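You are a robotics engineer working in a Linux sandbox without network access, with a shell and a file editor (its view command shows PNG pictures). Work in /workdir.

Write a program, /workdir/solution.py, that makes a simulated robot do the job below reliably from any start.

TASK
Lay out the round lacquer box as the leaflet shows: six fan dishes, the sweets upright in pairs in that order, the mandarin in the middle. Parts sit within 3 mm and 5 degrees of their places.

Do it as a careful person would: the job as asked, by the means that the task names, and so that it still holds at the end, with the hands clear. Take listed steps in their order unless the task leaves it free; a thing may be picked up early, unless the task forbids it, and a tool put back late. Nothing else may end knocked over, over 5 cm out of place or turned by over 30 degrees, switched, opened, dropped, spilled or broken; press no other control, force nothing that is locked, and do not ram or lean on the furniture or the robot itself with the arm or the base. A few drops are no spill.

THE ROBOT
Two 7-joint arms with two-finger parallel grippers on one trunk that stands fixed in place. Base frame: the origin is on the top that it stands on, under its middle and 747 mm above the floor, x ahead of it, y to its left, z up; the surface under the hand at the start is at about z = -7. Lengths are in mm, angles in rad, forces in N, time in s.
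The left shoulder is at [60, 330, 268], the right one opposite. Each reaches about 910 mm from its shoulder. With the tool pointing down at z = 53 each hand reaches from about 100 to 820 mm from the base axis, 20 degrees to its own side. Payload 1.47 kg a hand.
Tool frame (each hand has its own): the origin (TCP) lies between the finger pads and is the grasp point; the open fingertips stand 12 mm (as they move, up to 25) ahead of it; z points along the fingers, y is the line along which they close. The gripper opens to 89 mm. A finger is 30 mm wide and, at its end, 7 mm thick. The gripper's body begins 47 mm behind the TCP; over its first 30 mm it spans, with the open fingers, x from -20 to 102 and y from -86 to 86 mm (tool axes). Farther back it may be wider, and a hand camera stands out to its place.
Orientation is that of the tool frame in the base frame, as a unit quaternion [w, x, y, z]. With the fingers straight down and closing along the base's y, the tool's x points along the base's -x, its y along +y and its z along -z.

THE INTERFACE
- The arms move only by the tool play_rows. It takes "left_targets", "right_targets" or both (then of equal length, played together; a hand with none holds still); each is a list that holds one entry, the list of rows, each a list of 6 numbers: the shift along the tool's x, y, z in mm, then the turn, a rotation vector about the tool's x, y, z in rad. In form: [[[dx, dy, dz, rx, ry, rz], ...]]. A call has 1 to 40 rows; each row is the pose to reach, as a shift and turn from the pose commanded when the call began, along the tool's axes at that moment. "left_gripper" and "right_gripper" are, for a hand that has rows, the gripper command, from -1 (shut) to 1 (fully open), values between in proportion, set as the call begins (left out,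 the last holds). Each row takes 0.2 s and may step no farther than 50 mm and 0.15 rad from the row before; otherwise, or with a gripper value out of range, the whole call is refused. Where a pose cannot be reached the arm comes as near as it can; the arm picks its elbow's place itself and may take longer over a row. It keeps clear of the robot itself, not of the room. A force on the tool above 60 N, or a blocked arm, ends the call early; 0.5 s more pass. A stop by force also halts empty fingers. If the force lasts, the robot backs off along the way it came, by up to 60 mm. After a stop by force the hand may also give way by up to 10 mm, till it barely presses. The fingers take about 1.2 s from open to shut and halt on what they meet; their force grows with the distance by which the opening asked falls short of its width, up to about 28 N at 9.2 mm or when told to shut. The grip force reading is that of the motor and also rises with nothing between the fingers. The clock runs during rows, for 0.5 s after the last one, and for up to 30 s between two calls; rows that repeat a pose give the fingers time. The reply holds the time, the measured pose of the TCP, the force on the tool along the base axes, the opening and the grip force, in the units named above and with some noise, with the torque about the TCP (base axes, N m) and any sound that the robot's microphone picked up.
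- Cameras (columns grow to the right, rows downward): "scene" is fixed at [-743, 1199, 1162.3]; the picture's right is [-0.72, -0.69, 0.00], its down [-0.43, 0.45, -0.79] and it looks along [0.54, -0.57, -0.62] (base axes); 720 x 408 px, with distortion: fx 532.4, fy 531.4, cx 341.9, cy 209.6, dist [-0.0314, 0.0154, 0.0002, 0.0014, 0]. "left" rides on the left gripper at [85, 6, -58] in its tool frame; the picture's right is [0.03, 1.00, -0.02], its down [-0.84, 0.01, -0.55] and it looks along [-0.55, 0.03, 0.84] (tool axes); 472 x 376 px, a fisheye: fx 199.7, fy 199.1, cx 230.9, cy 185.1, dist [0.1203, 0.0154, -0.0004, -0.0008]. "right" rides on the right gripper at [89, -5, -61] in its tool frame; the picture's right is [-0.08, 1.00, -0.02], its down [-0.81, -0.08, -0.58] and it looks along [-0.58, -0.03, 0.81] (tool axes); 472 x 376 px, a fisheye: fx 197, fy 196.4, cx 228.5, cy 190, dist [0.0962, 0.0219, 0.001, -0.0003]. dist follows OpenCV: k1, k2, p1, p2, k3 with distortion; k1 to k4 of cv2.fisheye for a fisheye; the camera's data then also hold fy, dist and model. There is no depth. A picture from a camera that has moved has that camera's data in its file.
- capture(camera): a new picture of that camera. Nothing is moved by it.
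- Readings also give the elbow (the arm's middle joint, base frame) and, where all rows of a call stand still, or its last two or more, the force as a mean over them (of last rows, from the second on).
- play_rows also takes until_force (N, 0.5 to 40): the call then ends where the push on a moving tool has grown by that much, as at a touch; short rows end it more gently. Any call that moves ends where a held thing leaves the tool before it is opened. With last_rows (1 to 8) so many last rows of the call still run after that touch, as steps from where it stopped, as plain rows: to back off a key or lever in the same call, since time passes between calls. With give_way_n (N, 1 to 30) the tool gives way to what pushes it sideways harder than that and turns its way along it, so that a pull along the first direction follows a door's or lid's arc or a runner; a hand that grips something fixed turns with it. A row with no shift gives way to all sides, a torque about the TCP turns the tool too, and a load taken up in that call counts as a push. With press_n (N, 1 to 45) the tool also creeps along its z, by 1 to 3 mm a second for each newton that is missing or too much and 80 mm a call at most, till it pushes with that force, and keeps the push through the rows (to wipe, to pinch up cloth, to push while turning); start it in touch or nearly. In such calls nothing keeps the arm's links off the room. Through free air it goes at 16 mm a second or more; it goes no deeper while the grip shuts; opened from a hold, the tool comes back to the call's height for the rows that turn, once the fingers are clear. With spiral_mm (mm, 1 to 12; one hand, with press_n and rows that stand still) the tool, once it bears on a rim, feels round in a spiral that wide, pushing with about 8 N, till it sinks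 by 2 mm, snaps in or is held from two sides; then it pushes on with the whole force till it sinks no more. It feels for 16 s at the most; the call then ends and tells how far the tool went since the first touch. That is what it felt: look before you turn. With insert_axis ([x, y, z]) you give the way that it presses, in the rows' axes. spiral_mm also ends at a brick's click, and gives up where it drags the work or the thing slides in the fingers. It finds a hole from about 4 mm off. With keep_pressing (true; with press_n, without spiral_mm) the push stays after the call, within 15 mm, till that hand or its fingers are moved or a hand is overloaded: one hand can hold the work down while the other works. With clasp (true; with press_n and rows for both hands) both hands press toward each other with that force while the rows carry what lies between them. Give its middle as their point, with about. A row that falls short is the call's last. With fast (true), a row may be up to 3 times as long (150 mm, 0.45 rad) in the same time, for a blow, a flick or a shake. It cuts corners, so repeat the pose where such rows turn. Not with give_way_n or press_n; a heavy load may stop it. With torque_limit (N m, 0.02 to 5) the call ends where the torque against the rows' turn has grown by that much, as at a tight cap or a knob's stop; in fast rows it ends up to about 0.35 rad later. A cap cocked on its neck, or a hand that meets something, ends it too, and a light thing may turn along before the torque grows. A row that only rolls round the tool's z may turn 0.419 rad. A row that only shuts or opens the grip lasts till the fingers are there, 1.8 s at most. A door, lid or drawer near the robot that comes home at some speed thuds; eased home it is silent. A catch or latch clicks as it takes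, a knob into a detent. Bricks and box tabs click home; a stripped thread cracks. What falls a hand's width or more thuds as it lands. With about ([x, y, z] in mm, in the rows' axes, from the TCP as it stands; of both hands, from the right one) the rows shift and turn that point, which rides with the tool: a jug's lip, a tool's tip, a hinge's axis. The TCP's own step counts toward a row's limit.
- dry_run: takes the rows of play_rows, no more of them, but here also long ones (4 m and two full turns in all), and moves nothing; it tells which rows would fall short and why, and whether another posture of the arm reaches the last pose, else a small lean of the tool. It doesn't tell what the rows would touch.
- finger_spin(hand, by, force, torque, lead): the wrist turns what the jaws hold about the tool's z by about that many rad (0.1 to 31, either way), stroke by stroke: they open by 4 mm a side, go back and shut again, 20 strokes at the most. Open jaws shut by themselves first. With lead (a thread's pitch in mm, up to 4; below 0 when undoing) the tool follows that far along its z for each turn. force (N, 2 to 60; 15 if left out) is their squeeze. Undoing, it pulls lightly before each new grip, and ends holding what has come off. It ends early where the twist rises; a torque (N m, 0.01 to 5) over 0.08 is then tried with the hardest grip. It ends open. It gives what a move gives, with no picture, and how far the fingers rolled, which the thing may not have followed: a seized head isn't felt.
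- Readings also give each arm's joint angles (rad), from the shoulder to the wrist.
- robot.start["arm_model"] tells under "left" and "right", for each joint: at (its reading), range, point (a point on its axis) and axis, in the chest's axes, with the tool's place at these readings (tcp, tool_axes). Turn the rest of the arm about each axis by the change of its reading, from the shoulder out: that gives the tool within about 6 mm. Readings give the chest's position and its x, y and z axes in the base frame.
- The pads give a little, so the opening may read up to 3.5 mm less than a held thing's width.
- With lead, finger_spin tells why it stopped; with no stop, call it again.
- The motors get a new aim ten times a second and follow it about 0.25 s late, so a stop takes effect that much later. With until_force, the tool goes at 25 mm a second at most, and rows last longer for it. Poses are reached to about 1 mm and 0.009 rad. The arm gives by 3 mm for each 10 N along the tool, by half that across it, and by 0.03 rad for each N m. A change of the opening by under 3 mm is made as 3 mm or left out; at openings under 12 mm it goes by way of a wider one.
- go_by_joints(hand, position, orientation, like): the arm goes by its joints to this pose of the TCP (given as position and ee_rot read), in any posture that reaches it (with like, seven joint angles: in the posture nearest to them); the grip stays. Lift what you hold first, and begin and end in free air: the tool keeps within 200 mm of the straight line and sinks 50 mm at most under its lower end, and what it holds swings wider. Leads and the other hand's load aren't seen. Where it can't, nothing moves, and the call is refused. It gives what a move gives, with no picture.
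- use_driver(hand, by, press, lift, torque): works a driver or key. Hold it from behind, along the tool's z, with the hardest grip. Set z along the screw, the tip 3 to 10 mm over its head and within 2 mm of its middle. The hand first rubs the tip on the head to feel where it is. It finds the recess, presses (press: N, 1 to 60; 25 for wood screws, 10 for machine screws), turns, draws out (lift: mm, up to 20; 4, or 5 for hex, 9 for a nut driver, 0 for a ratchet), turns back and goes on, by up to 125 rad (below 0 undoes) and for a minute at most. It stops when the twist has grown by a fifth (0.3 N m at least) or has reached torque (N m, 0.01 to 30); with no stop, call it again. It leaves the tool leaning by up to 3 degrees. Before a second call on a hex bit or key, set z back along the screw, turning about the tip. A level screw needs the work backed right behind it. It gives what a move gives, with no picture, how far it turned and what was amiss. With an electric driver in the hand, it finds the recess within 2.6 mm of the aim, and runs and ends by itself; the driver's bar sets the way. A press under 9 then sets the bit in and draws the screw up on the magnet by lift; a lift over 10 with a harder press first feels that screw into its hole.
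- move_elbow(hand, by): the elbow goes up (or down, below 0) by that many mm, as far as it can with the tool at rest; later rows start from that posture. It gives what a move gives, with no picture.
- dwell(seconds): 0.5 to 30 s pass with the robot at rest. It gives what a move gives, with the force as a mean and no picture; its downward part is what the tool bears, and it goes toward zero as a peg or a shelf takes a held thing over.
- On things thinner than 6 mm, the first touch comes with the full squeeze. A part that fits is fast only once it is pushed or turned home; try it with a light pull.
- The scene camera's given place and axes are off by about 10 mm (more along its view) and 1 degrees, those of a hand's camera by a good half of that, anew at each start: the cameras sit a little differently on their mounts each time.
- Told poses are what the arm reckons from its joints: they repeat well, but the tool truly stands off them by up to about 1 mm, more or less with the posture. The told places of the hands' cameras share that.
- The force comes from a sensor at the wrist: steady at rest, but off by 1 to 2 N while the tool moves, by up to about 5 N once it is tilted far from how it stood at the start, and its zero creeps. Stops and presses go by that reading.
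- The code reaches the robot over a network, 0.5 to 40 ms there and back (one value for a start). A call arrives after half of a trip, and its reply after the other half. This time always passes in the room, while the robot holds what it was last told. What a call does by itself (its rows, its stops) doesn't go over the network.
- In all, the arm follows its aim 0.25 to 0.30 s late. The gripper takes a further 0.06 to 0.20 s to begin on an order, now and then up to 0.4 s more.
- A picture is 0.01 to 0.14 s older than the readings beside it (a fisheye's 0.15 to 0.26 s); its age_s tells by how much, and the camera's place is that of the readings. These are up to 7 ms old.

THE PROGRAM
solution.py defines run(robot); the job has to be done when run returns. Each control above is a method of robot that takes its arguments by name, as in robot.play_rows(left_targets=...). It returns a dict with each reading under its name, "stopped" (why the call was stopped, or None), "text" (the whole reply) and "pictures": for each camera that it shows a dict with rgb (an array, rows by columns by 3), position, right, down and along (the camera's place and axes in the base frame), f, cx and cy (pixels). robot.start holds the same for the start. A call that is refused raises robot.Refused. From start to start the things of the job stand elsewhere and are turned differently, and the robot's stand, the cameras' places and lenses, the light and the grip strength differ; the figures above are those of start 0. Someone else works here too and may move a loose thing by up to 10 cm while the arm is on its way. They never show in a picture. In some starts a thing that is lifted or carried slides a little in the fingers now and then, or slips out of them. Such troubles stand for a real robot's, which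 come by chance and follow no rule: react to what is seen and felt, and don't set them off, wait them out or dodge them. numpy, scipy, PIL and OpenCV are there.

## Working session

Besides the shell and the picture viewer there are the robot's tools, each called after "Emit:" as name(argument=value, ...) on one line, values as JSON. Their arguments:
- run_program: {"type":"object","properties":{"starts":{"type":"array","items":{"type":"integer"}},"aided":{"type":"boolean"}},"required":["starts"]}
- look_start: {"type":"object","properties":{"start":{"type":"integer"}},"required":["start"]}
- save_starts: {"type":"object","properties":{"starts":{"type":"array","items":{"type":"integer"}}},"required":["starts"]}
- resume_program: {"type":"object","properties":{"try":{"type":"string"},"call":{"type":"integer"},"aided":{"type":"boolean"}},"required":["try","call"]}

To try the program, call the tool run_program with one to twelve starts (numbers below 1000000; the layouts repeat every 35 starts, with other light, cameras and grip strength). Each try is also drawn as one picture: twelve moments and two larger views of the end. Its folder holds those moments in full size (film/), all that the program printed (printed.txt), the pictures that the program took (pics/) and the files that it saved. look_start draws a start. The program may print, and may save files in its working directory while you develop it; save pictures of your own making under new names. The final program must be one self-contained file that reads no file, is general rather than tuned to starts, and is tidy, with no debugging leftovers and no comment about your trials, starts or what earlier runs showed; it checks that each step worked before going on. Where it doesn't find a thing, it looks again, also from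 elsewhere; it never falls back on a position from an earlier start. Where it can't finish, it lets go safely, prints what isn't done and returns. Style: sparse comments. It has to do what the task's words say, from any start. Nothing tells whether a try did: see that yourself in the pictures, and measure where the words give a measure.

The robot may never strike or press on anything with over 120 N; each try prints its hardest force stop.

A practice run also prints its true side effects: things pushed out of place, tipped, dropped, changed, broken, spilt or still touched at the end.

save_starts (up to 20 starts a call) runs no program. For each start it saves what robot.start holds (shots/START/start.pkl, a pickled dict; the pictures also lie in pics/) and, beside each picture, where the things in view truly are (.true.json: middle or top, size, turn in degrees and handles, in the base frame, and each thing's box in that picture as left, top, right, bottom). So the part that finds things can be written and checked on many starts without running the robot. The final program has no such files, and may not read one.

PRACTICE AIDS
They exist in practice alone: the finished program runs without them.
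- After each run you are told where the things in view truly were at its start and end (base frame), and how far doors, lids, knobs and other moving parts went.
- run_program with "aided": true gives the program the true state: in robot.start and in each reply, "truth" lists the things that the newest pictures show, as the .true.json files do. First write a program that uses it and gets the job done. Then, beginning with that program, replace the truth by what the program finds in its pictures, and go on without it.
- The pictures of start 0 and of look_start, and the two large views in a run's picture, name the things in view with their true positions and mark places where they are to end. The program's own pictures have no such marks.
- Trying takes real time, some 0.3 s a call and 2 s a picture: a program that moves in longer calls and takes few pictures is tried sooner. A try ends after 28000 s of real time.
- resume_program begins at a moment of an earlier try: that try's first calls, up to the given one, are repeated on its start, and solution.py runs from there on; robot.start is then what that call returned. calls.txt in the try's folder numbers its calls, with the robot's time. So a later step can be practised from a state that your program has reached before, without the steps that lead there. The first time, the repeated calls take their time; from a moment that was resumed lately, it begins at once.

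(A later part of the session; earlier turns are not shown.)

```bash
cd /workdir && ls && wc src/*.py && cat src/a_shapes.py src/b_view.py src/c_fit.py
```

```text
data
dev
mk
nt
pics
runs
shots
solution.py
src
start0
tmp
  257  1350  9843 src/a_shapes.py
   88   420  4165 src/b_view.py
  163  1010  8112 src/c_fit.py
  240  1582 12723 src/d_find.py
  177  1001  8766 src/e_hand.py
  126   755  6045 src/f_scene.py
  321  2278 18502 src/g_plan.py
  450  2242 21808 src/h_job.py
 1822 10638 89964 total
"""Lay out the lacquer box: six fan dishes, the sweets in pairs, the mandarin in the middle.

Lengths are in mm. Heights count from the table top, which each hand finds by touch.
A pose is (x, y, z, roll, tilt): roll is the tool's yaw against the line from the arm's base,
tilt leans the tool about the line on which the fingers close, camera side up.
"""
import re
from contextlib import suppress
from dataclasses import dataclass, replace
from functools import cached_property
from itertools import product

import cv2
import numpy as np
from scipy import ndimage, optimize
from scipy.spatial.transform import Rotation

# Sizes for a box of radius 120; they are all scaled by the box as measured.
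BOX_RADIUS, BOX_FLOOR, BOX_HEIGHT, DIVIDER_HEIGHT = 120.0, 8.0, 19.0, 16.0
RING_BEAD, RIM_BEAD, BEAD_HEIGHT = 47.7, 117.8, 19.7
DISH_INNER, DISH_OUTER, DISH_SIDE, DISH_WALL = 52.8, 111.5, 2.6, 3.8
DISH_MIDDLE, DISH_HEIGHT, DISH_FLOOR = 82.15, 22.3, 4.0
TRAY_FLOOR, TRAY_HEIGHT = 4.2, 13.0

# A finger is a flat plate with a rib on its back that begins a little above the tip.
PLATE_HALF, PLATE_THICK, RIB_HALF, RIB_THICK, RIB_START = 15.0, 7.2, 7.5, 13.8, 8.2

# From the leaflet: one pair to a dish, anticlockwise from the dish on the right.
SWEETS = ("sesame ball", "green tea ball", "cocoa cookie", "rose coconut ball", "almond cookie", "taro swirl puff")
PAIR_RADIUS, PAIR_ANGLE = 85.0, np.radians(13)
PLACES = {"dish": [(cell,) for cell in range(6)],
          **{kind: [(cell, -1), (cell, 1)] for cell, kind in enumerate(SWEETS)},
          "mandarin": [()]}

# Against white: log(red / green), log(blue / green), log(green), and how far each may stray.
COLOURS = {
    "sesame ball": ((0.20, -0.72, -0.25), (0.08, 0.22, 0.35)),
    "green tea ball": ((-0.25, -0.58, -0.27), (0.08, 0.22, 0.35)),
    "cocoa cookie": ((0.55, -0.68, -1.25), (0.11, 0.35, 0.40)),
    "rose coconut ball": ((0.41, 0.16, -0.39), (0.10, 0.11, 0.35)),
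    "almond cookie": ((0.05, -0.15, -0.03), (0.04, 0.06, 0.30)),
    "taro swirl puff": ((0.27, 0.56, -0.71), (0.09, 0.13, 0.35)),
    "mandarin": ((0.50, -1.25, -0.15), (0.13, 0.45, 0.40)),
}

SIXTH = np.pi / 3
UP = np.array([0.0, 0.0, 1.0])


class Trouble(Exception):
    """A step did not work out."""


def unit(angle):
    angle = np.asarray(angle, float)
    return np.stack([np.cos(angle), np.sin(angle), np.zeros_like(angle)], -1)


def turned(points, angle):
    x, y, z = np.moveaxis(np.asarray(points, float), -1, 0)
    c, s = np.cos(angle), np.sin(angle)
    return np.stack(np.broadcast_arrays(c * x - s * y, s * x + c * y, z), -1)


def bearing(offset):
    return np.arctan2(offset[..., 1], offset[..., 0])


def span(offset):
    return np.hypot(offset[..., 0], offset[..., 1])


def wrapped(angle, period=2 * np.pi):
    return (angle + period / 2) % period - period / 2


def excess(value):
    return np.maximum(value, 0)


def normalised(vectors):
    return vectors / (np.linalg.norm(vectors, axis=-1, keepdims=True) + 1e-12)


def lattice(*axes):
    return np.stack(np.meshgrid(*axes, indexing="ij"), -1).astype(float)


CIRCLE = unit(np.linspace(0, 2 * np.pi, 72, endpoint=False))


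@dataclass(frozen=True)
class Round:
    """Looks like a cylinder about the height `waist`, its edges rounded by `fillet`.

    It is `width` wide to fingers that reach down to `grip_height`.
    """
    radius: float
    height: float
    waist: float
    fillet: float
    width: float
    grip_height: float
    squeeze: float


BALL = Round(16.0, 27.3, 11.3, 16.0, 30.0, 10.5, 4.0)
COOKIE = Round(15.3, 16.4, 8.2, 2.5, 32.0, 8.6, 4.0)
MANDARIN = Round(26.5, 47.0, 23.5, 23.5, 53.0, 17.0, 4.0)
BALL_AT_RIM = 25.2


def dish_distance(points):
    """Signed level distance from a dish's outer faces, for unscaled points in its own frame."""
    x, y = points[..., 0] + DISH_MIDDLE, np.abs(points[..., 1])
    radius = np.hypot(x, y)
    side = y * np.cos(SIXTH / 2) - x * np.sin(SIXTH / 2) + DISH_SIDE
    return np.maximum(np.maximum(radius - DISH_OUTER, DISH_INNER - radius), side)


def dish_rim():
    """Points along the middle of the top of a dish's walls, with their outward normals."""
    half = DISH_WALL / 2
    points, normals = [], []
    for radius, sign, count in ((DISH_OUTER - half, 1, 31), (DISH_INNER + half, -1, 14)):
        end = SIXTH / 2 - (DISH_SIDE + half + 3) / radius
        out = unit(np.linspace(-end, end, count))
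        points.append(radius * out)
        normals.append(sign * out)
    for sign in (1, -1):
        out = unit(sign * (SIXTH / 2 + np.pi / 2))
        along = np.linspace(DISH_INNER + 5, DISH_OUTER - 5, 19)[:, None]
        points.append(along * unit(sign * SIXTH / 2) - (DISH_SIDE + half) * out)
        normals.append(np.tile(out, (19, 1)))
    return np.concatenate(points) + [-DISH_MIDDLE, 0, DISH_HEIGHT], np.concatenate(normals)


RIM_POINTS, RIM_NORMALS = dish_rim()


@dataclass(eq=False)
class Thing:
    """A part of the set. `at` is the middle of its foot; a dish's `yaw` points at its long wall."""
    kind: str
    at: np.ndarray
    scale: float
    yaw: float = 0.0
    place: tuple = None
    belief: float = 1.0
    corrections: int = 0

    @property
    def extent(self):
        return 65.0 if self.kind == "dish" else self.shape.radius * self.scale

    @property
    def shape(self):
        return MANDARIN if self.kind == "mandarin" else COOKIE if "cookie" in self.kind else BALL

    def distance(self, points):
        local = turned(points - self.at, -self.yaw) / self.scale
        z = local[..., 2]
        if self.kind == "dish":
            level = dish_distance(local)
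            cavity = np.minimum(-level - DISH_WALL, z - DISH_FLOOR)
            gap = np.maximum(np.maximum(level, z - DISH_HEIGHT), cavity)
        else:
            shape = self.shape
            gap = np.hypot(excess(span(local) - shape.radius + shape.fillet),
                           excess(z - shape.height + shape.fillet)) - shape.fillet
        return self.scale * np.maximum(gap, -z)


@dataclass(eq=False)
class Box:
    """`at` is the middle of its foot; `yaw` points at the place of the first dish."""
    at: np.ndarray
    yaw: float
    scale: float
    extent = 130.0

    def place(self, key):
        """The part that belongs at a place: (cell,) is a dish, (cell, side) a sweet, () the mandarin."""
        if not key:
            return Thing("mandarin", self.at + self.scale * BOX_FLOOR * UP, self.scale, 0.0, key)
        yaw = self.yaw + key[0] * SIXTH
        if len(key) == 1:
            at = DISH_MIDDLE * unit(yaw) + BOX_FLOOR * UP
            return Thing("dish", self.at + self.scale * at, self.scale, yaw, key)
        yaw += key[1] * PAIR_ANGLE
        at = PAIR_RADIUS * unit(yaw) + (BOX_FLOOR + DISH_FLOOR) * UP
        return Thing(SWEETS[key[0]], self.at + self.scale * at, self.scale, yaw, key)

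    def distance(self, points):
        local = (points - self.at) / self.scale
        walls = np.minimum(np.abs(span(local) - RING_BEAD), np.abs(span(local) - RIM_BEAD + 1)) - 3.3
        return self.scale * np.maximum(walls, local[..., 2] - BOX_HEIGHT)


@dataclass(eq=False)
class Tray:
    at: np.ndarray
    yaw: float
    scale: float
    half_size: np.ndarray
    extent = 200.0

    def level_gap(self, points):
        return (np.abs(turned(points - self.at, -self.yaw)[..., :2]) - self.half_size).max(-1)

    def distance(self, points):
        return np.maximum(np.abs(self.level_gap(points) + 3.5) - 3.5, points[..., 2] - TRAY_HEIGHT * self.scale)


def nearest_gap(bodies, points, cap=30.0):
    gap = np.full(points.shape[:-1], cap)
    for body in bodies:
        near = span(points - body.at) < cap + body.extent
        gap[near] = np.minimum(gap[near], body.distance(points[near]))
    return gap


def stand_gap(points, side=0):
    """Distance from the arms' columns and foot plates, the mast, and the shoulder of the arm not on `side`."""
    x, y, z = np.moveaxis(points, -1, 0)
    column = np.hypot(x - 60, np.abs(y) - 330) - 62 - (y * side < 0) * np.clip(z - 130, 0, 48)
    plate = np.maximum(np.maximum(np.abs(x - 55) - 87, np.abs(np.abs(y) - 330) - 65), z - 10)
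    return np.minimum(np.minimum(column, plate), np.hypot(x, y) - 52)


def tip_ahead(opening):
    """How far the fingertips stand ahead of the TCP; the fingers swing on 55 mm links."""
    return np.sqrt(55.0 ** 2 - (opening / 2 - 8.95) ** 2) - 30.0


def gripper_parts(opening):
    """The gripper as convex clouds of points in the tool frame: both fingers, their links, the body."""
    tip, half = tip_ahead(opening), opening / 2
    ends, faces = [-PLATE_HALF, PLATE_HALF], [half, half + PLATE_THICK]
    finger = [lattice(np.linspace(*ends, 17), faces, [tip]),
              lattice(ends, np.linspace(*faces, 4), tip - np.array([0, 2, 4, 6, 8, 11, 15, 20, 28, 40])),
              lattice(np.linspace(-RIB_HALF, RIB_HALF, 5), half + np.linspace(9, RIB_THICK, 3), [tip - RIB_START]),
              lattice([-RIB_HALF, 0, RIB_HALF], [half + RIB_THICK], tip - np.array([14, 20, 30, 40]))]
    link = [lattice([-17, 17], [half - 2, half + 22], [tip - 40]), lattice([-17, 17], [15, 62], [-65, -80])]
    body = [lattice([-20, 22], np.linspace(-55, 55, 7), [-47, -77])]
    finger, link, body = (np.concatenate([grid.reshape(-1, 3) for grid in part]) for part in (finger, link, body))
    return [finger, finger * [1, -1, 1], link, link * [1, -1, 1], body]


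def hand_bulk(opening):
    """Points on all of the hand but its fingers, with the camera and the wrist."""
    knuckles = lattice([-20, 20], np.array([-1, 1]) * (62 + 0.27 * opening), [-47, -77])
    camera = lattice([45, 68, 102], [-25, 0, 25], [-47, -75])
    wrist = 52 * CIRCLE[::6] + np.array([-95, -150, -210, -270])[:, None, None] * UP
    return np.concatenate([part.reshape(-1, 3) for part in gripper_parts(opening)[2:] + [knuckles, camera, wrist]])


def camera_place(picture):
    u, _, v = np.linalg.svd(np.array([picture["right"], picture["down"], picture["along"]], float).T)
    return np.array(picture["position"], float), u @ v


def chroma_of(rgb):
    """log(red / green), log(blue / green) and log(green) at each pixel."""
    level = np.log(cv2.GaussianBlur(rgb, (0, 0), 0.8) + 10)
    return np.dstack([level[..., 0] - level[..., 1], level[..., 2] - level[..., 1], level[..., 1]])


class View:
    """A picture from a hand's fisheye camera, with the camera's place corrected for its mount."""

    def __init__(self, picture, hand):
        self.hand, self.opening = hand, hand.opening
        self.rgb = picture["rgb"].astype(np.float32)
        self.focal = np.array([picture["f"], picture["fy"]])
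        self.centre = np.array([picture["cx"], picture["cy"]])
        self.lens = np.r_[np.asarray(picture["dist"], float)[::-1], 1]
        self.told = camera_place(picture)
        self.correct(hand.mount_error)

    def correct(self, error):
        position, axes = self.told[0] - self.hand.table * UP, self.told[1]
        self.tool_axes = axes @ self.hand.mount[1].T
        self.tool = position - self.tool_axes @ self.hand.mount[0]
        self.position = position + axes @ error[:3]
        self.axes = axes @ Rotation.from_rotvec(error[3:]).as_matrix()
        self.__dict__.pop("unhidden", None)

    def pixels(self, points):
        local = (points - self.position) @ self.axes
        across = span(local) + 1e-9
        angle = np.minimum(np.arctan2(across, local[..., 2]), 1.7)
        stretch = angle * np.polyval(self.lens, angle ** 2) / across
        return local[..., :2] * stretch[..., None] * self.focal + self.centre

    def sample(self, image, points):
        pixels = self.pixels(points).astype(np.float32)
        flat = np.resize(pixels, (pixels.size // 2048 + 1, 1024, 2))
        values = cv2.remap(image, flat, None, cv2.INTER_LINEAR).reshape(-1, *image.shape[2:])
        return values[:pixels.size // 2].reshape(pixels.shape[:-1] + image.shape[2:])

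    def sees(self, points, past=()):
        """Whether points are in the picture, hidden neither by the gripper nor by the bodies `past`."""
        between_fingers = (np.abs((points - self.tool) @ self.tool_axes) < [60, self.opening / 2 - 0.5, 60]).all(-1)
        seen = (self.sample(self.unhidden, points) > 0.99) | between_fingers & (self.opening > 15)
        if past:
            sight = points[:, None] + np.arange(3.0, 90, 3)[:, None] * normalised(self.position - points)[:, None]
            seen &= nearest_gap(past, sight, cap=2.0).min(1) > 0.8
        return seen

    def steepness(self, points):
        """Cosine of the angle between the vertical and the line of sight."""
        return normalised(self.position - points)[..., 2]

    def worth(self, at):
        """How good the view is of a small thing at this place."""
        return self.sees(at + 20 * CIRCLE[::6]).mean() * (self.steepness(at) / np.linalg.norm(self.position - at) * 300) ** 2

    @cached_property
    def unhidden(self):
        hidden = np.ones(self.rgb.shape[:2], np.uint8)
        cv2.circle(hidden, np.round(self.centre).astype(int), 228, 0, -1)
        for part in gripper_parts(self.opening):
            pixels = self.pixels(self.tool + part @ self.tool_axes.T)
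            cv2.fillConvexPoly(hidden, cv2.convexHull(np.round(pixels).astype(np.int32)), 1)
        return 1 - cv2.dilate(hidden, np.ones((5, 5), np.uint8), borderValue=1).astype(np.float32)

    @cached_property
    def chroma(self):
        return chroma_of(self.rgb)

    @cached_property
    def plain_chroma(self):
        """The chroma without light specks, such as seeds and sprinkles."""
        return chroma_of(cv2.morphologyEx(self.rgb, cv2.MORPH_OPEN, cv2.getStructuringElement(cv2.MORPH_ELLIPSE, (5, 5))))

    def colour(self, points):
        """The chroma at points, against that of the table's wood, which takes out the camera's cast."""
        return self.sample(self.chroma, points) - np.r_[self.hand.wood, 0].astype(np.float32)


def best_views(views, at, count=2):
    return sorted(views, key=lambda view: -view.worth(at))[:count]


STEP = 0.25
GOLD, BROWN, CREAM = np.array([[0.0, 1.0, -0.6], [-0.3, 1.0, -1.0], [0.8, 0.7, -0.9]])
DIVIDER_RADII = np.linspace(58, 106, 10)


def profiles(view, image, points, normals, length):
    """The image along each normal."""
    steps = np.arange(-round(length / STEP), round(length / STEP) + 1) * STEP
    line = points[:, None] + steps[:, None] * normals[:, None]
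    return ndimage.gaussian_filter1d(view.sample(image, line), 1.5, axis=1)


def peaks(response):
    index = response[:, 1:-1].argmax(1) + 1
    before, top, after = (response[np.arange(len(response)), index + k] for k in (-1, 0, 1))
    shift = np.clip((before - after) / (2 * np.minimum(before + after - 2 * top, -1e-6)), -1, 1)
    return (index + shift - response.shape[1] // 2) * STEP, np.where(top >= np.maximum(before, after), top, 0)


def line_tracer(tints, flank=3.0):
    """Finds where a thin line crosses each normal that is stronger in its tint than both its sides."""
    def trace(view, points, normals, reach):
        colours = profiles(view, view.rgb, points, normals, reach + flank)
        level, k = (colours * np.reshape(tints, (-1, 1, 3))).sum(2), round(flank / STEP)
        left, middle, right = level[:, :-2 * k], level[:, k:-k], level[:, 2 * k:]
        shift, strength = peaks(middle - (left + right) / 4 - np.maximum(left, right) / 2)
        return shift, True, strength > 3
    return trace


def trace_edge(view, points, normals, reach, flank=2.5):
    """Finds where round a closed outline a thing's own colour has given way to that of its background."""
    colours = profiles(view, view.plain_chroma, points, normals, reach + flank)
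    seen = view.sees(points + np.linspace(-1, 1, 5)[:, None, None] * (reach + flank) * normals).all(0)
    k, weights = round(flank / STEP), seen[:, None, None] + 1e-6
    colours, weights = (ndimage.gaussian_filter1d(a, 2, axis=0, mode="wrap") for a in (colours * weights, weights))
    colours = colours / weights * [1, 1, 0.2]
    colours -= colours[:, -k:].mean(1, keepdims=True)
    change = colours[:, :k].mean(1, keepdims=True)
    own = (colours * change).sum(2) / ((change ** 2).sum(2) + 1e-9)
    return np.clip((own - 0.35) / 0.3, -0.5, 0.5).sum(1) * STEP, seen, np.linalg.norm(change[:, 0], axis=1) > 0.03


def fit_outline(views, outline, trace, start, spread, reaches, past=()):
    """Fit `outline(values, view)` to what `trace` finds across it, in ever narrower bands.

    Returns the values and the share of the points in view that agree with them.
    """
    values, spread = np.array(start, float), np.array(spread, float)
    for reach in reaches:
        marks, in_view = [], 0
        for view in views:
            points, normals, tangents = outline(values, view)
            shift, seen, found = trace(view, points, normals, reach)
            seen = seen & view.sees(points, past)
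            planes = normalised(np.cross(points + shift[:, None] * normals - view.position, tangents))
            marks.append((seen & found, planes[seen & found] @ view.axes))
            in_view += seen.sum()

        def misses(trial):
            parts = []
            for view, (used, planes) in zip(views, marks):
                rays = normalised(outline(trial, view)[0][used] - view.position) @ view.axes
                parts.append(view.focal[0] * (rays * planes).sum(1))
            return np.concatenate(parts + [0.5 * (trial - start) / spread])

        result = optimize.least_squares(misses, values, loss="cauchy", f_scale=0.25 * reach, x_scale=spread,
                                        ftol=1e-5, max_nfev=25)
        values = result.x
    pixel = np.mean([np.linalg.norm(outline(values, view)[0].mean(0) - view.position) / view.focal[0] for view in views])
    agree = np.abs(result.fun[:-len(values)]) < max(1.0, 0.8 / pixel)
    return values, agree.sum() / max(in_view, len(points) / 4)


def box_lines(box, dishes=()):
    """The beads, dividers and dish rims of the box, unscaled in its own frame: points, normals, tints."""
    lines = [(radius * CIRCLE + BEAD_HEIGHT * UP, CIRCLE, GOLD) for radius in (RING_BEAD, RIM_BEAD)]
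    filled = [dish.place[0] for dish in dishes]
    for cell in range(6):
        if cell not in filled and (cell + 1) % 6 not in filled:
            out = np.tile(unit((cell + 0.5) * SIXTH), (len(DIVIDER_RADII), 1))
            lines.append((DIVIDER_RADII[:, None] * out + (BOX_FLOOR + DIVIDER_HEIGHT) / 2 * UP, np.cross(UP, out), BROWN))
    for dish in dishes:
        at, yaw = turned(dish.at - box.at, -box.yaw) / box.scale, dish.yaw - box.yaw
        lines.append((at + turned(RIM_POINTS[::2], yaw), turned(RIM_NORMALS[::2], yaw), CREAM))
    return [np.concatenate([np.broadcast_to(line[k], line[0].shape) for line in lines]) for k in range(3)]


def posed_lines(points, normals, at, yaw, scale):
    normals = turned(normals, yaw)
    return at + scale * turned(points, yaw), normals, np.cross(UP, normals)


def fit_mount(views, error, box, height_spread, reaches):
    """Fit the error of the camera's mount together with the empty box, seen with the wrist rolled."""
    points, normals, tints = box_lines(box)

    def outline(values, view):
        view.correct(values[:6])
        return posed_lines(points, normals, values[6:9], *values[9:])

    start = np.r_[error, box.at, box.yaw, box.scale]
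    spread = np.r_[[6.0] * 3, [0.01] * 3, 10, 10, height_spread, 0.1, 0.05]
    values, share = fit_outline(views, outline, line_tracer(tints), start, spread, reaches)
    for view in views:
        view.correct(values[:6])
    return values[:6], Box(values[6:9], *values[9:]), share


def fit_box(views, box, lines, past=(), reaches=(3, 2)):
    points, normals, tints = lines

    def outline(values, view):
        return posed_lines(points, normals, values[:3], values[3], box.scale)

    values, share = fit_outline(views, outline, line_tracer(tints), np.r_[box.at, box.yaw], [3, 3, 0.3, 0.02], reaches, past)
    return Box(values[:3], values[3], box.scale), share


def seek_box(views, box, lines, turns, past=()):
    """Fits from a rough place and from several turns, as one wall is easily taken for the next."""
    at = fit_box(views, box, lines, past, (10, 6, 4))[0].at
    return [fit_box(views, Box(at, box.yaw + turn, box.scale), lines, past, (4, 3, 2)) for turn in np.radians(turns)]


def best_fit(fits):
    return max(fits, key=lambda fit: fit[1])


def fit_dish(views, dish, past=(), reaches=(6, 3.5, 2.5), height_spread=0.02):
    """The dish as fitted to the bright top of its walls."""
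    def outline(values, view):
        return posed_lines(RIM_POINTS, RIM_NORMALS, values[:3], values[3], dish.scale)

    start, spread = np.r_[dish.at, dish.yaw], [8, 8, height_spread, 0.15]
    values, share = fit_outline(views, outline, line_tracer(CREAM), start, spread, reaches, past)
    return replace(dish, at=values[:3], yaw=values[3]), share


def silhouette(thing, view):
    """The outline of a round thing as a view sees it, relative to the thing's foot."""
    shape = thing.shape
    towards = view.position - thing.at - thing.scale * shape.waist * UP
    lean = thing.scale * shape.radius / np.linalg.norm(towards)
    across = normalised(np.cross(towards, view.axes[:, 1]))
    ring = CIRCLE[:, :2] @ [across, normalised(np.cross(towards, across))]
    normals = np.sqrt(1 - lean ** 2) * ring + lean * normalised(towards)
    points = shape.fillet * normals + (shape.radius - shape.fillet) * normalised(normals * [1, 1, 0])
    points[:, 2] += shape.waist + (shape.height - shape.waist - shape.fillet) * np.sign(normals[:, 2])
    return thing.scale * points, normals, np.cross(towards, normals)


def fit_round(views, thing, past=(), reaches=(5, 3, 2.5), spread=(8, 8, 0.02)):
    shapes = {view: silhouette(thing, view) for view in views}

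    def outline(values, view):
        points, normals, tangents = shapes[view]
        return values[:3] + points + values[3] * normals, normals, tangents

    values, share = fit_outline(views, outline, trace_edge, np.r_[thing.at, 0], np.r_[spread, 0.3], reaches, past)
    return replace(thing, at=values[:3]), share
```

```bash
cd /workdir && cat src/d_find.py src/e_hand.py
```

```text
CELL = 4.0
TABLE_LOW, TABLE_HIGH = np.array([-100.0, -1100.0]), np.array([800.0, 900.0])


def level_grid(height, low=TABLE_LOW, high=TABLE_HIGH, step=CELL):
    return lattice(np.arange(low[0], high[0], step), np.arange(low[1], high[1], step), [height])[:, :, 0]


def on_map(table_map, points):
    cells = np.moveaxis((points[..., :2] - TABLE_LOW) / CELL, -1, 0)
    return ndimage.map_coordinates(table_map, cells.reshape(2, -1), order=1).reshape(cells.shape[1:])


def blur(image, sigma):
    return cv2.GaussianBlur(image.astype(np.float32), (0, 0), sigma)


def patch(reach):
    steps = np.arange(-reach, reach + 1)
    return lattice(steps, steps, [0])[:, :, 0]


def mean_over(image, weights):
    return cv2.filter2D(image.astype(np.float32), -1, (weights / weights.sum()).astype(np.float32))


def summits(score, apart, least):
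    """The cells at which a score peaks, best first."""
    tops = cv2.dilate(score, (span(patch(apart)) <= apart).astype(np.uint8))
    return sorted(map(tuple, np.argwhere((score == tops) & (score > least))), key=lambda cell: -score[cell])


def find_box(views, scale=1.0):
    """Where the table shows a red rim with a red middle, or None."""
    grid = level_grid(0.7 * BOX_HEIGHT)
    red = weight = 0
    for view in views:
        trust = view.sees(grid) * view.steepness(grid) ** 6
        red, weight = red + trust * (view.sample(view.chroma, grid)[..., 0] > 0.7), weight + trust
    red, radius = red / (weight + 0.003), span(patch(40)) * CELL / scale
    score = mean_over(red, radius < 42) + mean_over(red, abs(radius - 113) < 5) - 2 * mean_over(red, abs(radius - 135) < 9)
    cells = summits(score, 30, 0.6)
    return grid[cells[0]] * [1, 1, 0] if cells else None


def box_spots(views, box, lines):
    """The places near its old one at which the lines of the box stand out most."""
    grid, votes = level_grid(0, box.at - 130, box.at + 130, 2.5), 0
    points, across, _ = posed_lines(*lines[:2], 0, box.yaw, box.scale)
    for view, (point, normal, tint) in product(views, list(zip(points, across, lines[2]))[::2]):
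        left, middle, right = (view.sample(view.rgb, grid + point + k * normal) @ tint for k in (-4, 0, 4))
        votes = votes + np.clip(middle - np.maximum(left, right), 0, 15)
    return [grid[cell] for cell in summits(blur(votes, 0.7), 6, 0)[:3]]


def wood_chroma(views, box):
    around = box.at + np.array([140, 160, 180, 200])[:, None, None] * box.scale * CIRCLE
    seen = np.concatenate([view.sample(view.chroma, around)[view.sees(around)] for view in views])[:, :2]
    stray = span(seen - np.median(seen, 0))
    return np.median(seen[stray <= np.median(stray)], 0)


def unlike_wood(difference):
    """Wood in the shade is darker and more yellow, which counts for little."""
    paler, pinker, lighter = np.moveaxis(turned(difference, -2.05), -1, 0)
    return np.hypot(np.maximum(paler, -paler / 3), pinker) + 0.2 * excess(lighter - 0.1) + excess(-0.6 - lighter)


def against_wood(view, grid):
    """The picture laid flat: its colour less that of the wood nearby, and how far to trust it."""
    trust = view.sees(grid) * excess(view.steepness(grid)) ** 6
    colour = view.colour(grid)
    coarse = blur(colour, 1)[::2, ::2]
    wood = coarse * [0, 0, 1]
    for _ in range(10):
        bare = ndimage.binary_erosion((trust[::2, ::2] > 0.002) & (unlike_wood(coarse - wood) < 0.065))[..., None]
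        wood = blur(coarse * bare, 10) / (blur(bare, 10)[..., None] + [0.002, 0.002, 1e-5])
        wood = (blur(coarse * bare, 3) + 0.03 * wood) / (blur(bare, 3)[..., None] + 0.03)
    return colour - cv2.resize(wood, colour.shape[1::-1]), trust


def wood_seen(views, grid):
    """Where each view shows wood, and where they do on the whole."""
    differences, trusts = zip(*(against_wood(view, grid) for view in views))
    woods = unlike_wood(np.array(differences)) < 0.11
    return woods, ((woods * trusts).sum(0) + 6e-5) / (sum(trusts) + 1e-4)


def largest_patch(mask):
    patches, _ = ndimage.label(ndimage.binary_opening(mask, span(patch(2)) <= 2))
    return patches == np.bincount(patches[patches > 0], minlength=2).argmax()


def find_tray(views, box):
    """The largest patch near the box that has wood along four square sides, or None."""
    grid = level_grid(TRAY_HEIGHT * box.scale)
    wood = wood_seen(views, grid)[1]
    wood[(span(grid - box.at) < BOX_RADIUS * box.scale + 4) | (stand_gap(grid * [1, 1, 0]) < 6)] = 0.6
    depth = CELL * ndimage.distance_transform_edt(~largest_patch(wood > 0.5))
    steps, best = np.arange(40.0, 230), (1.6, None)
    for cell in summits(blur(depth, 5) * (depth < 135) * (span(grid - box.at) < 550), 25, 55):
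        for yaw in np.radians(np.arange(-45, 45, 0.75)):
            lines = turned(lattice(steps, np.arange(-72, 73, 6), [0])[:, :, 0], yaw + np.pi / 2 * np.arange(4)[:, None, None])
            shares = on_map(wood, grid[cell] + lines).mean(2)
            edges = shares[:, 6:] - np.maximum.accumulate(shares, 1)[:, :-6]
            if edges.max(1).sum() > best[0] and edges.max(1).min() > 0.15:
                ahead, behind = steps[edges.argmax(1) + 3].reshape(2, 2)
                at = grid[cell] * [1, 1, 0] + turned(np.r_[ahead - behind, 0] / 2, yaw)
                best = edges.max(1).sum(), Tray(at, yaw, box.scale, (ahead + behind) / 2)
    return best[1]


def height_limit(ground):
    """How high things can be that hide the table: wide ones are boards that lean back, the others are small."""
    row = np.arange(len(ground))[:, None]
    front, back = np.maximum.accumulate(ground * row), np.logical_or.accumulate(ground[::-1])[::-1]
    hidden = ~ground & (front > 0)
    board = ndimage.binary_dilation(ndimage.binary_opening(hidden, np.ones((1, 50))), iterations=12, mask=hidden)
    radius = CELL * ndimage.maximum_filter(ndimage.distance_transform_edt(hidden & back), 13)
    return np.where(board, 12 + 1.9 * CELL * (row - front), np.clip(4.5 * radius - 10, 0, 115) * hidden)


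class Room:
    """Distances from whatever else stands about. Space is free where a view sees table or set through it."""
    STEP, TOP = 8.0, 296.0

    def __init__(self, views, covered):
        table = level_grid(0)
        (woods, wood), covered = wood_seen(views, table), covered(table, 12)
        ground = largest_patch((wood > 0.5) | covered)
        grid = level_grid(0, step=self.STEP)[:, :, None] + np.arange(0, self.TOP, self.STEP)[:, None] * UP
        taken = grid[..., 2] < on_map(height_limit(ground), grid)
        for view, wood in zip(views, woods):
            bare = (wood & ground | covered) & view.sees(table)
            behind = view.position + (grid - view.position) * view.position[2] / (view.position[2] - grid[..., 2:])
            taken &= on_map(bare.astype(np.float32), behind) < 0.8
        self.field = self.STEP * (ndimage.distance_transform_edt(~taken) - ndimage.distance_transform_edt(taken))

    def gap(self, points):
        cells = (points - np.r_[TABLE_LOW, 0]).reshape(-1, 3).T / self.STEP
        gap = ndimage.map_coordinates(self.field, cells, order=1, mode="nearest").reshape(points.shape[:-1])
        return np.maximum(gap, points[..., 2] - self.TOP)


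def find_dishes(views, scale, covered, wanted):
    """Fan-shaped white patches with wood or known things all round them, where `wanted` holds; best first."""
    grid = level_grid(0.6 * DISH_HEIGHT * scale)
    colours, trusts = map(np.array, zip(*(against_wood(view, grid) for view in views)))
    whites = np.clip((colours[..., 1] - colours[..., 0]) / 0.16, 0, 1) * (colours[..., 0] < 0.1)
    maps = np.array([np.where(colours[..., 2] > -0.45, whites, 0.2), np.clip(unlike_wood(colours) / 0.1 - 0.3, 0, 1)])
    white, other = ((maps * trusts ** 1.5).sum(1) + 1e-4) / ((trusts ** 1.5).sum(0) + 3e-4) * ~covered(grid)
    yaws, scores = np.radians(np.arange(0, 360, 6)), []
    for yaw in yaws:
        distance = dish_distance(turned(patch(24) * CELL / scale, -yaw))
        scores.append(mean_over(white, np.clip(-distance - 1, 0, 4)) - mean_over(other, np.clip(distance, 0, 4) * excess(26 - distance)))
    scores, dishes = np.dstack(scores), []
    for cell in summits(scores.max(2) * wanted(grid), 12, 0.4)[:8]:
        near = tuple(slice(max(index - 5, 0), index + 6) for index in cell)
        by_yaw, fits = scores[near].max((0, 1)), []
        for k in np.flatnonzero((by_yaw == ndimage.maximum_filter(by_yaw, 7, mode="wrap")) & (by_yaw > by_yaw.max() - 0.1)):
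            guess = Thing("dish", grid[near].reshape(-1, 3)[scores[near][..., k].argmax()] * [1, 1, 0], scale, yaws[k])
            dish, share = fit_dish(best_views(views, guess.at), guess, reaches=(9, 6, 4, 3))
            fits.append(replace(dish if share > 0.3 else guess, belief=by_yaw[k] + 0.3 * share))
        dishes.append(max(fits, key=lambda dish: dish.belief))
    return sorted(dishes, key=lambda dish: -dish.belief)


def round_spots(views, shape, scale, low, high, wanted):
    """Places at which something of this shape's size stands out all round, best first."""
    grid = level_grid(scale * (shape.waist + 2), low, high, scale * shape.radius / 6)
    total = weight = 0
    for view in views:
        flat = blur(view.colour(grid) * [1, 1, 0.5], 1)
        sides = []
        for out in CIRCLE[::6, :2]:
            inner, outer = (np.roll(flat, np.round(k * out).astype(int), (0, 1)) for k in (3.6, 8))
            sides.append(np.linalg.norm(inner - outer, axis=-1))
        trust = ndimage.minimum_filter(view.sees(grid), 11) * view.steepness(grid) ** 6
        total, weight = total + trust * np.sort(sides, 0)[1:5].mean(0), weight + trust
    score = blur(total / (weight + 0.01), 1) * wanted(grid).astype(np.float32)
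    return [grid[cell] * [1, 1, 0] for cell in summits(score, 9, 0.035)[:40]]


def colours_of(views, thing):
    """The colour of a round thing and that of its background."""
    own, behind, weights = [], [], []
    for view in views:
        points, normals, _ = silhouette(thing, view)
        middle = thing.at + points.mean(0)
        inside = middle + np.array([0.2, 0.45, 0.65])[:, None, None] * (points - points.mean(0))
        inside, around = inside[view.sees(inside)], thing.at + points + 7 * normals
        around = view.colour(around[view.sees(around)]) if view.sees(around).sum() > 5 else None
        if len(inside) > 40 and around is not None:
            own.append(view.colour(inside).mean(0))
            behind.append(np.median(around[around[:, 2] >= np.median(around[:, 2])], 0))
            weights.append(view.worth(middle) + 1e-6)
    if not weights:
        return np.full((2, 3), 9.0)
    return np.average([own, behind], 1, weights)


def colour_misfit(views, thing, white):
    """How far, in tolerances, a thing's colour is from that of its kind."""
    (own, behind), (mean, stray) = colours_of(views, thing), COLOURS[thing.kind]
    if span(behind[:2] - white) > 0.1:
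        behind = np.r_[white, behind[2] + 0.15 if span(behind) < 0.3 else own[2] - mean[2]]
    return np.linalg.norm((own - behind - mean) / stray)


def contrast(views, thing):
    """The step in colour across a round thing's outline."""
    steps = [np.zeros((1, 3))]
    for view in views:
        points, normals, _ = silhouette(thing, view)
        inner, outer = thing.at + points - 2 * normals, thing.at + points + 2 * normals
        steps.append((view.colour(inner) - view.colour(outer))[view.sees(outer)])
    return np.linalg.norm(np.median(np.concatenate(steps), 0) * [1, 1, 0.4])


def find_rounds(views, kinds, scale, around, reach, floor, wanted):
    """For each spot that may be one of these kinds: the thing of each kind as it fits there."""
    shapes = {Thing(kind, around, scale).shape: kind for kind in kinds}
    found = []
    for spot in round_spots(views, next(iter(shapes)), scale, around[:2] - reach, around[:2] + reach, wanted):
        fits = {shape: fit_round(best_views(views, spot), Thing(kind, spot + floor(spot) * UP, scale))
                for shape, kind in shapes.items()}
        if max(share for _, share in fits.values()) > 0.68:
            fits = [fits[Thing(kind, spot, scale).shape] for kind in kinds]
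            found.append([replace(thing, kind=kind, belief=share) for kind, (thing, share) in zip(kinds, fits)])
    return found


def name_rounds(views, found, white):
    """Share the kinds out among the spots, by colour and outline."""
    if not found:
        return []
    costs = np.array([[colour_misfit(best_views(views, thing.at), thing, white) + 4 * (1 - thing.belief)
                       for thing in fits] for fits in found])
    pairs = zip(*optimize.linear_sum_assignment(np.minimum(costs, 5)))
    return [found[spot][kind] for spot, kind in pairs if costs[spot, kind] < 5]


SHOULDER = np.array([60.0, 330.0, 268.0])
FULLY_OPEN = 88.7
HIGH = 330.0


def tool_axes(yaw, tilt):
    yaw, tilt = np.broadcast_arrays(yaw, tilt)
    out, c, s = unit(yaw), np.cos(tilt)[..., None], np.sin(tilt)[..., None]
    return np.stack([s * UP - c * out, np.cross(UP, out), -s * out - c * UP], -1)


def raised(poses, by):
    return poses + np.asarray(by, float)[..., None] * [0, 0, 1, 0, 0]


def at_height(poses, height):
    return raised(poses, height - poses[..., 2])


class Hand:
    """One arm. Rows count from the pose last commanded, so that pose is tracked as `aim`."""

    def __init__(self, robot, name):
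        self.robot, self.name = robot, name
        self.side = 1 if name == "left" else -1
        self.base = SHOULDER * [1, self.side, 0]
        self.table, self.wood, self.mount_error = -5.0, np.zeros(2), np.zeros(6)
        self.stalled = False
        self.read(robot.start)
        self.aim, self.aim_axes = self.position, self.axes
        position, axes = camera_place(robot.start["pictures"][name])
        self.mount = self.axes.T @ (position - self.position), self.axes.T @ axes
        self.rest = self.overhead(1.1, 400)

    def read(self, reply):
        self.position, self.force, self.joints, turn = (
            np.array(reply[f"{self.name}_{key}"], float) for key in ("position", "force", "joint angles", "ee_rot"))
        self.axes = Rotation.from_quat(np.roll(turn, -1)).as_matrix()
        self.opening = reply[f"{self.name}_width"]
        self.clamps = reply[f"{self.name}_finger_force"] > 8 and self.opening > 1.5
        return reply["stopped"]

    @property
    def pose(self):
        wrist = np.pi + self.side * self.joints[6]
        roll = wrist + wrapped(bearing(self.aim_axes[:, 1]) - np.pi / 2 - bearing(self.aim - self.base) - wrist)
        return np.r_[self.aim - self.table * UP, roll, np.arctan2(self.aim_axes[2, 0], -self.aim_axes[2, 2])]

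    @property
    def contorted(self):
        return self.stalled or abs(self.joints[2]) > 1.4 or abs(self.joints[4]) > 1.5 or self.joints[5] < 0

    def yaw(self, poses):
        return bearing(poses[..., :3] - self.base) + poses[..., 3]

    def frame(self, poses):
        return tool_axes(self.yaw(poses), poses[..., 4])

    def carried(self, poses, points):
        """Where points of the tool frame are at each pose."""
        return poses[..., None, :3] + points @ np.swapaxes(self.frame(poses), -1, -2)

    def poses(self, places, yaws, tilt):
        rolls = (yaws - bearing(places - self.base)) % (2 * np.pi)
        return np.concatenate([places, np.stack(np.broadcast_arrays(rolls, tilt), -1)], -1)

    def to_polar(self, poses):
        offset = poses[..., :3] - self.base
        return np.concatenate([np.stack([span(offset), bearing(offset)], -1), poses[..., 2:]], -1)

    def from_polar(self, polar):
        return np.concatenate([(self.base + polar[..., :1] * unit(polar[..., 1]))[..., :2], polar[..., 2:]], -1)

    def overhead(self, outward, radius):
        return self.from_polar(np.array([radius, self.side * outward, HIGH, np.pi, 0.25]))

    def between(self, start, end, shares):
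        """Poses on the way from start to end, which bends round the arm's base."""
        start, end = self.to_polar(start)[..., None, :], self.to_polar(end)[..., None, :]
        return self.from_polar(start + np.reshape(shares, (-1, 1)) * (end - start))

    def effort(self, start, end, step=45.0):
        """How many rows the way takes at full speed."""
        start, end = self.to_polar(start), self.to_polar(end)
        out, round_, up, roll, tilt = np.moveaxis(end - start, -1, 0)
        length = np.sqrt(out ** 2 + (round_ * np.maximum(start[..., 0], end[..., 0])) ** 2 + up ** 2)
        return np.maximum(length / step, np.hypot(round_ + roll, tilt) / 0.13)

    def strain(self, poses):
        """A cost that grows as the arm folds up, stretches out or runs out of roll."""
        flange = poses[..., :3] - 247 * self.frame(poses)[..., 2] - self.base - SHOULDER * UP
        reach = np.hypot(span(flange) - 76, flange[..., 2])
        return ((excess(215 - span(flange)) / 20) ** 2 + (excess(146 - reach) / 5) ** 2 + (excess(reach - 600) / 20) ** 2
                + (excess(np.abs(poses[..., 3] - np.pi) - 2.85) / 0.07) ** 2)

    def rows(self, poses):
        """Poses as rows, with turns that run on smoothly beyond half a circle."""
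        shifts = (poses[:, :3] + self.table * UP - self.aim) @ self.aim_axes
        turns = np.r_[np.zeros((1, 3)), Rotation.from_matrix(self.aim_axes.T @ self.frame(poses)).as_rotvec()]
        for before, turn in zip(turns, turns[1:]):
            turn += 2 * np.pi * normalised(turn) * round((before - turn) @ normalised(turn) / (2 * np.pi))
        return np.c_[shifts, turns[1:]]

    def targets(self, rows):
        return {f"{self.name}_targets": [rows.tolist()]}

    def out_of_reach(self, path):
        """The first pose on a path that the arm would not reach, or None."""
        legs = [(a, b, self.effort(a, b)) for a, b in zip([self.pose] + path, path) if self.effort(a, b) > 0.01]
        stride = max(3.0, sum(effort for _, _, effort in legs) / (40 - len(legs)))
        poses = [self.between(a, b, np.linspace(0, 1, int(effort / stride) + 2)[1:]) for a, b, effort in legs]
        poses = np.concatenate(poses or [[self.pose]])
        rows = self.rows(poses)
        within_a_turn = np.logical_and.accumulate(np.linalg.norm(rows[:, 3:], axis=1) < 5.4)
        short = re.search(r"fall short: row (\d+)", self.robot.dry_run(**self.targets(rows[within_a_turn]))["text"])
        return poses[int(short[1]) - 1] if short else None

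    def move(self, goal, step=45.0, **guard):
        """Ease over to a pose. Returns why the arm did not get there, or None."""
        effort = self.effort(self.pose, goal, step)
        if effort > 22:
            return self.move(self.between(self.pose, goal, 0.5)[0], step, **guard) or self.move(goal, step, **guard)
        rows = np.arange(int(effort) + 3) + 0.5
        speeds = np.minimum(2, np.minimum(rows, rows[::-1]))
        poses = self.between(self.pose, goal, np.r_[np.cumsum(speeds) / speeds.sum(), 1])
        reply = self.robot.play_rows(**self.targets(self.rows(poses)), **guard)
        stopped = self.read(reply)
        self.aim, self.aim_axes = goal[:3] + self.table * UP, self.frame(goal)
        miss, twist = self.position - self.aim, Rotation.from_matrix(self.aim_axes.T @ self.axes).as_rotvec()
        if not stopped and np.linalg.norm(np.r_[miss, 100 * twist]) > (2.5 if "out of reach" in reply["text"] else 12):
            stopped, self.stalled = "the arm fell short", True
        trust = 1.0 if stopped else 0.4 if step <= 15 else 0.15
        self.aim, self.aim_axes = self.aim + trust * miss, self.aim_axes @ Rotation.from_rotvec(trust * twist).as_matrix()
        return stopped

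    def follow(self, path, step=45.0):
        for start, goal in zip([self.pose] + path, path):
            stopped = self.effort(start, goal, 15.0) > 0.02 and self.move(goal, step)
            if stopped:
                raise Trouble(stopped)

    def lower(self, goal, step, force=3.0):
        """Feel the way straight down to a pose. Returns how far above it the hand was stopped twice."""
        touch = np.inf
        while self.move(goal, step, until_force=force):
            self.aim, self.aim_axes = np.r_[goal[:2], self.position[2]], self.frame(goal)
            if touch - self.position[2] < 1:
                break
            touch = self.position[2]
        return self.position[2] - self.table - goal[2]

    def wait(self, **order):
        return self.read(self.robot.play_rows(**self.targets(np.zeros((2, 6))), **order))

    def open_to(self, opening):
        self.wait(**{f"{self.name}_gripper": float(np.clip(2 * opening / FULLY_OPEN - 1, -1, 1))})

    def settle_at(self, opening):
        """Set the jaws and wait till they are at rest: they bounce on soft things."""
        self.open_to(opening)
        for _ in range(5):
            before = self.opening
            if not self.wait() and abs(self.opening - before) < 0.5:
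                break

    def straighten(self):
        """Bring the elbow back over the line from the shoulder to the hand."""
        pose, self.stalled = self.to_polar(self.pose), False
        like = [-self.side * pose[1], -0.4, 0.0, 2.2, 0.0, 1.2, self.side * (pose[3] - np.pi)]
        turn = np.roll(Rotation.from_matrix(self.aim_axes).as_quat(), 1)
        self.read(self.robot.go_by_joints(hand=self.name, position=self.aim.tolist(), orientation=turn.tolist(),
                                          like=np.array(like).tolist()))

    def look(self):
        return View(self.robot.capture(camera=self.name)["pictures"][self.name], self)
```

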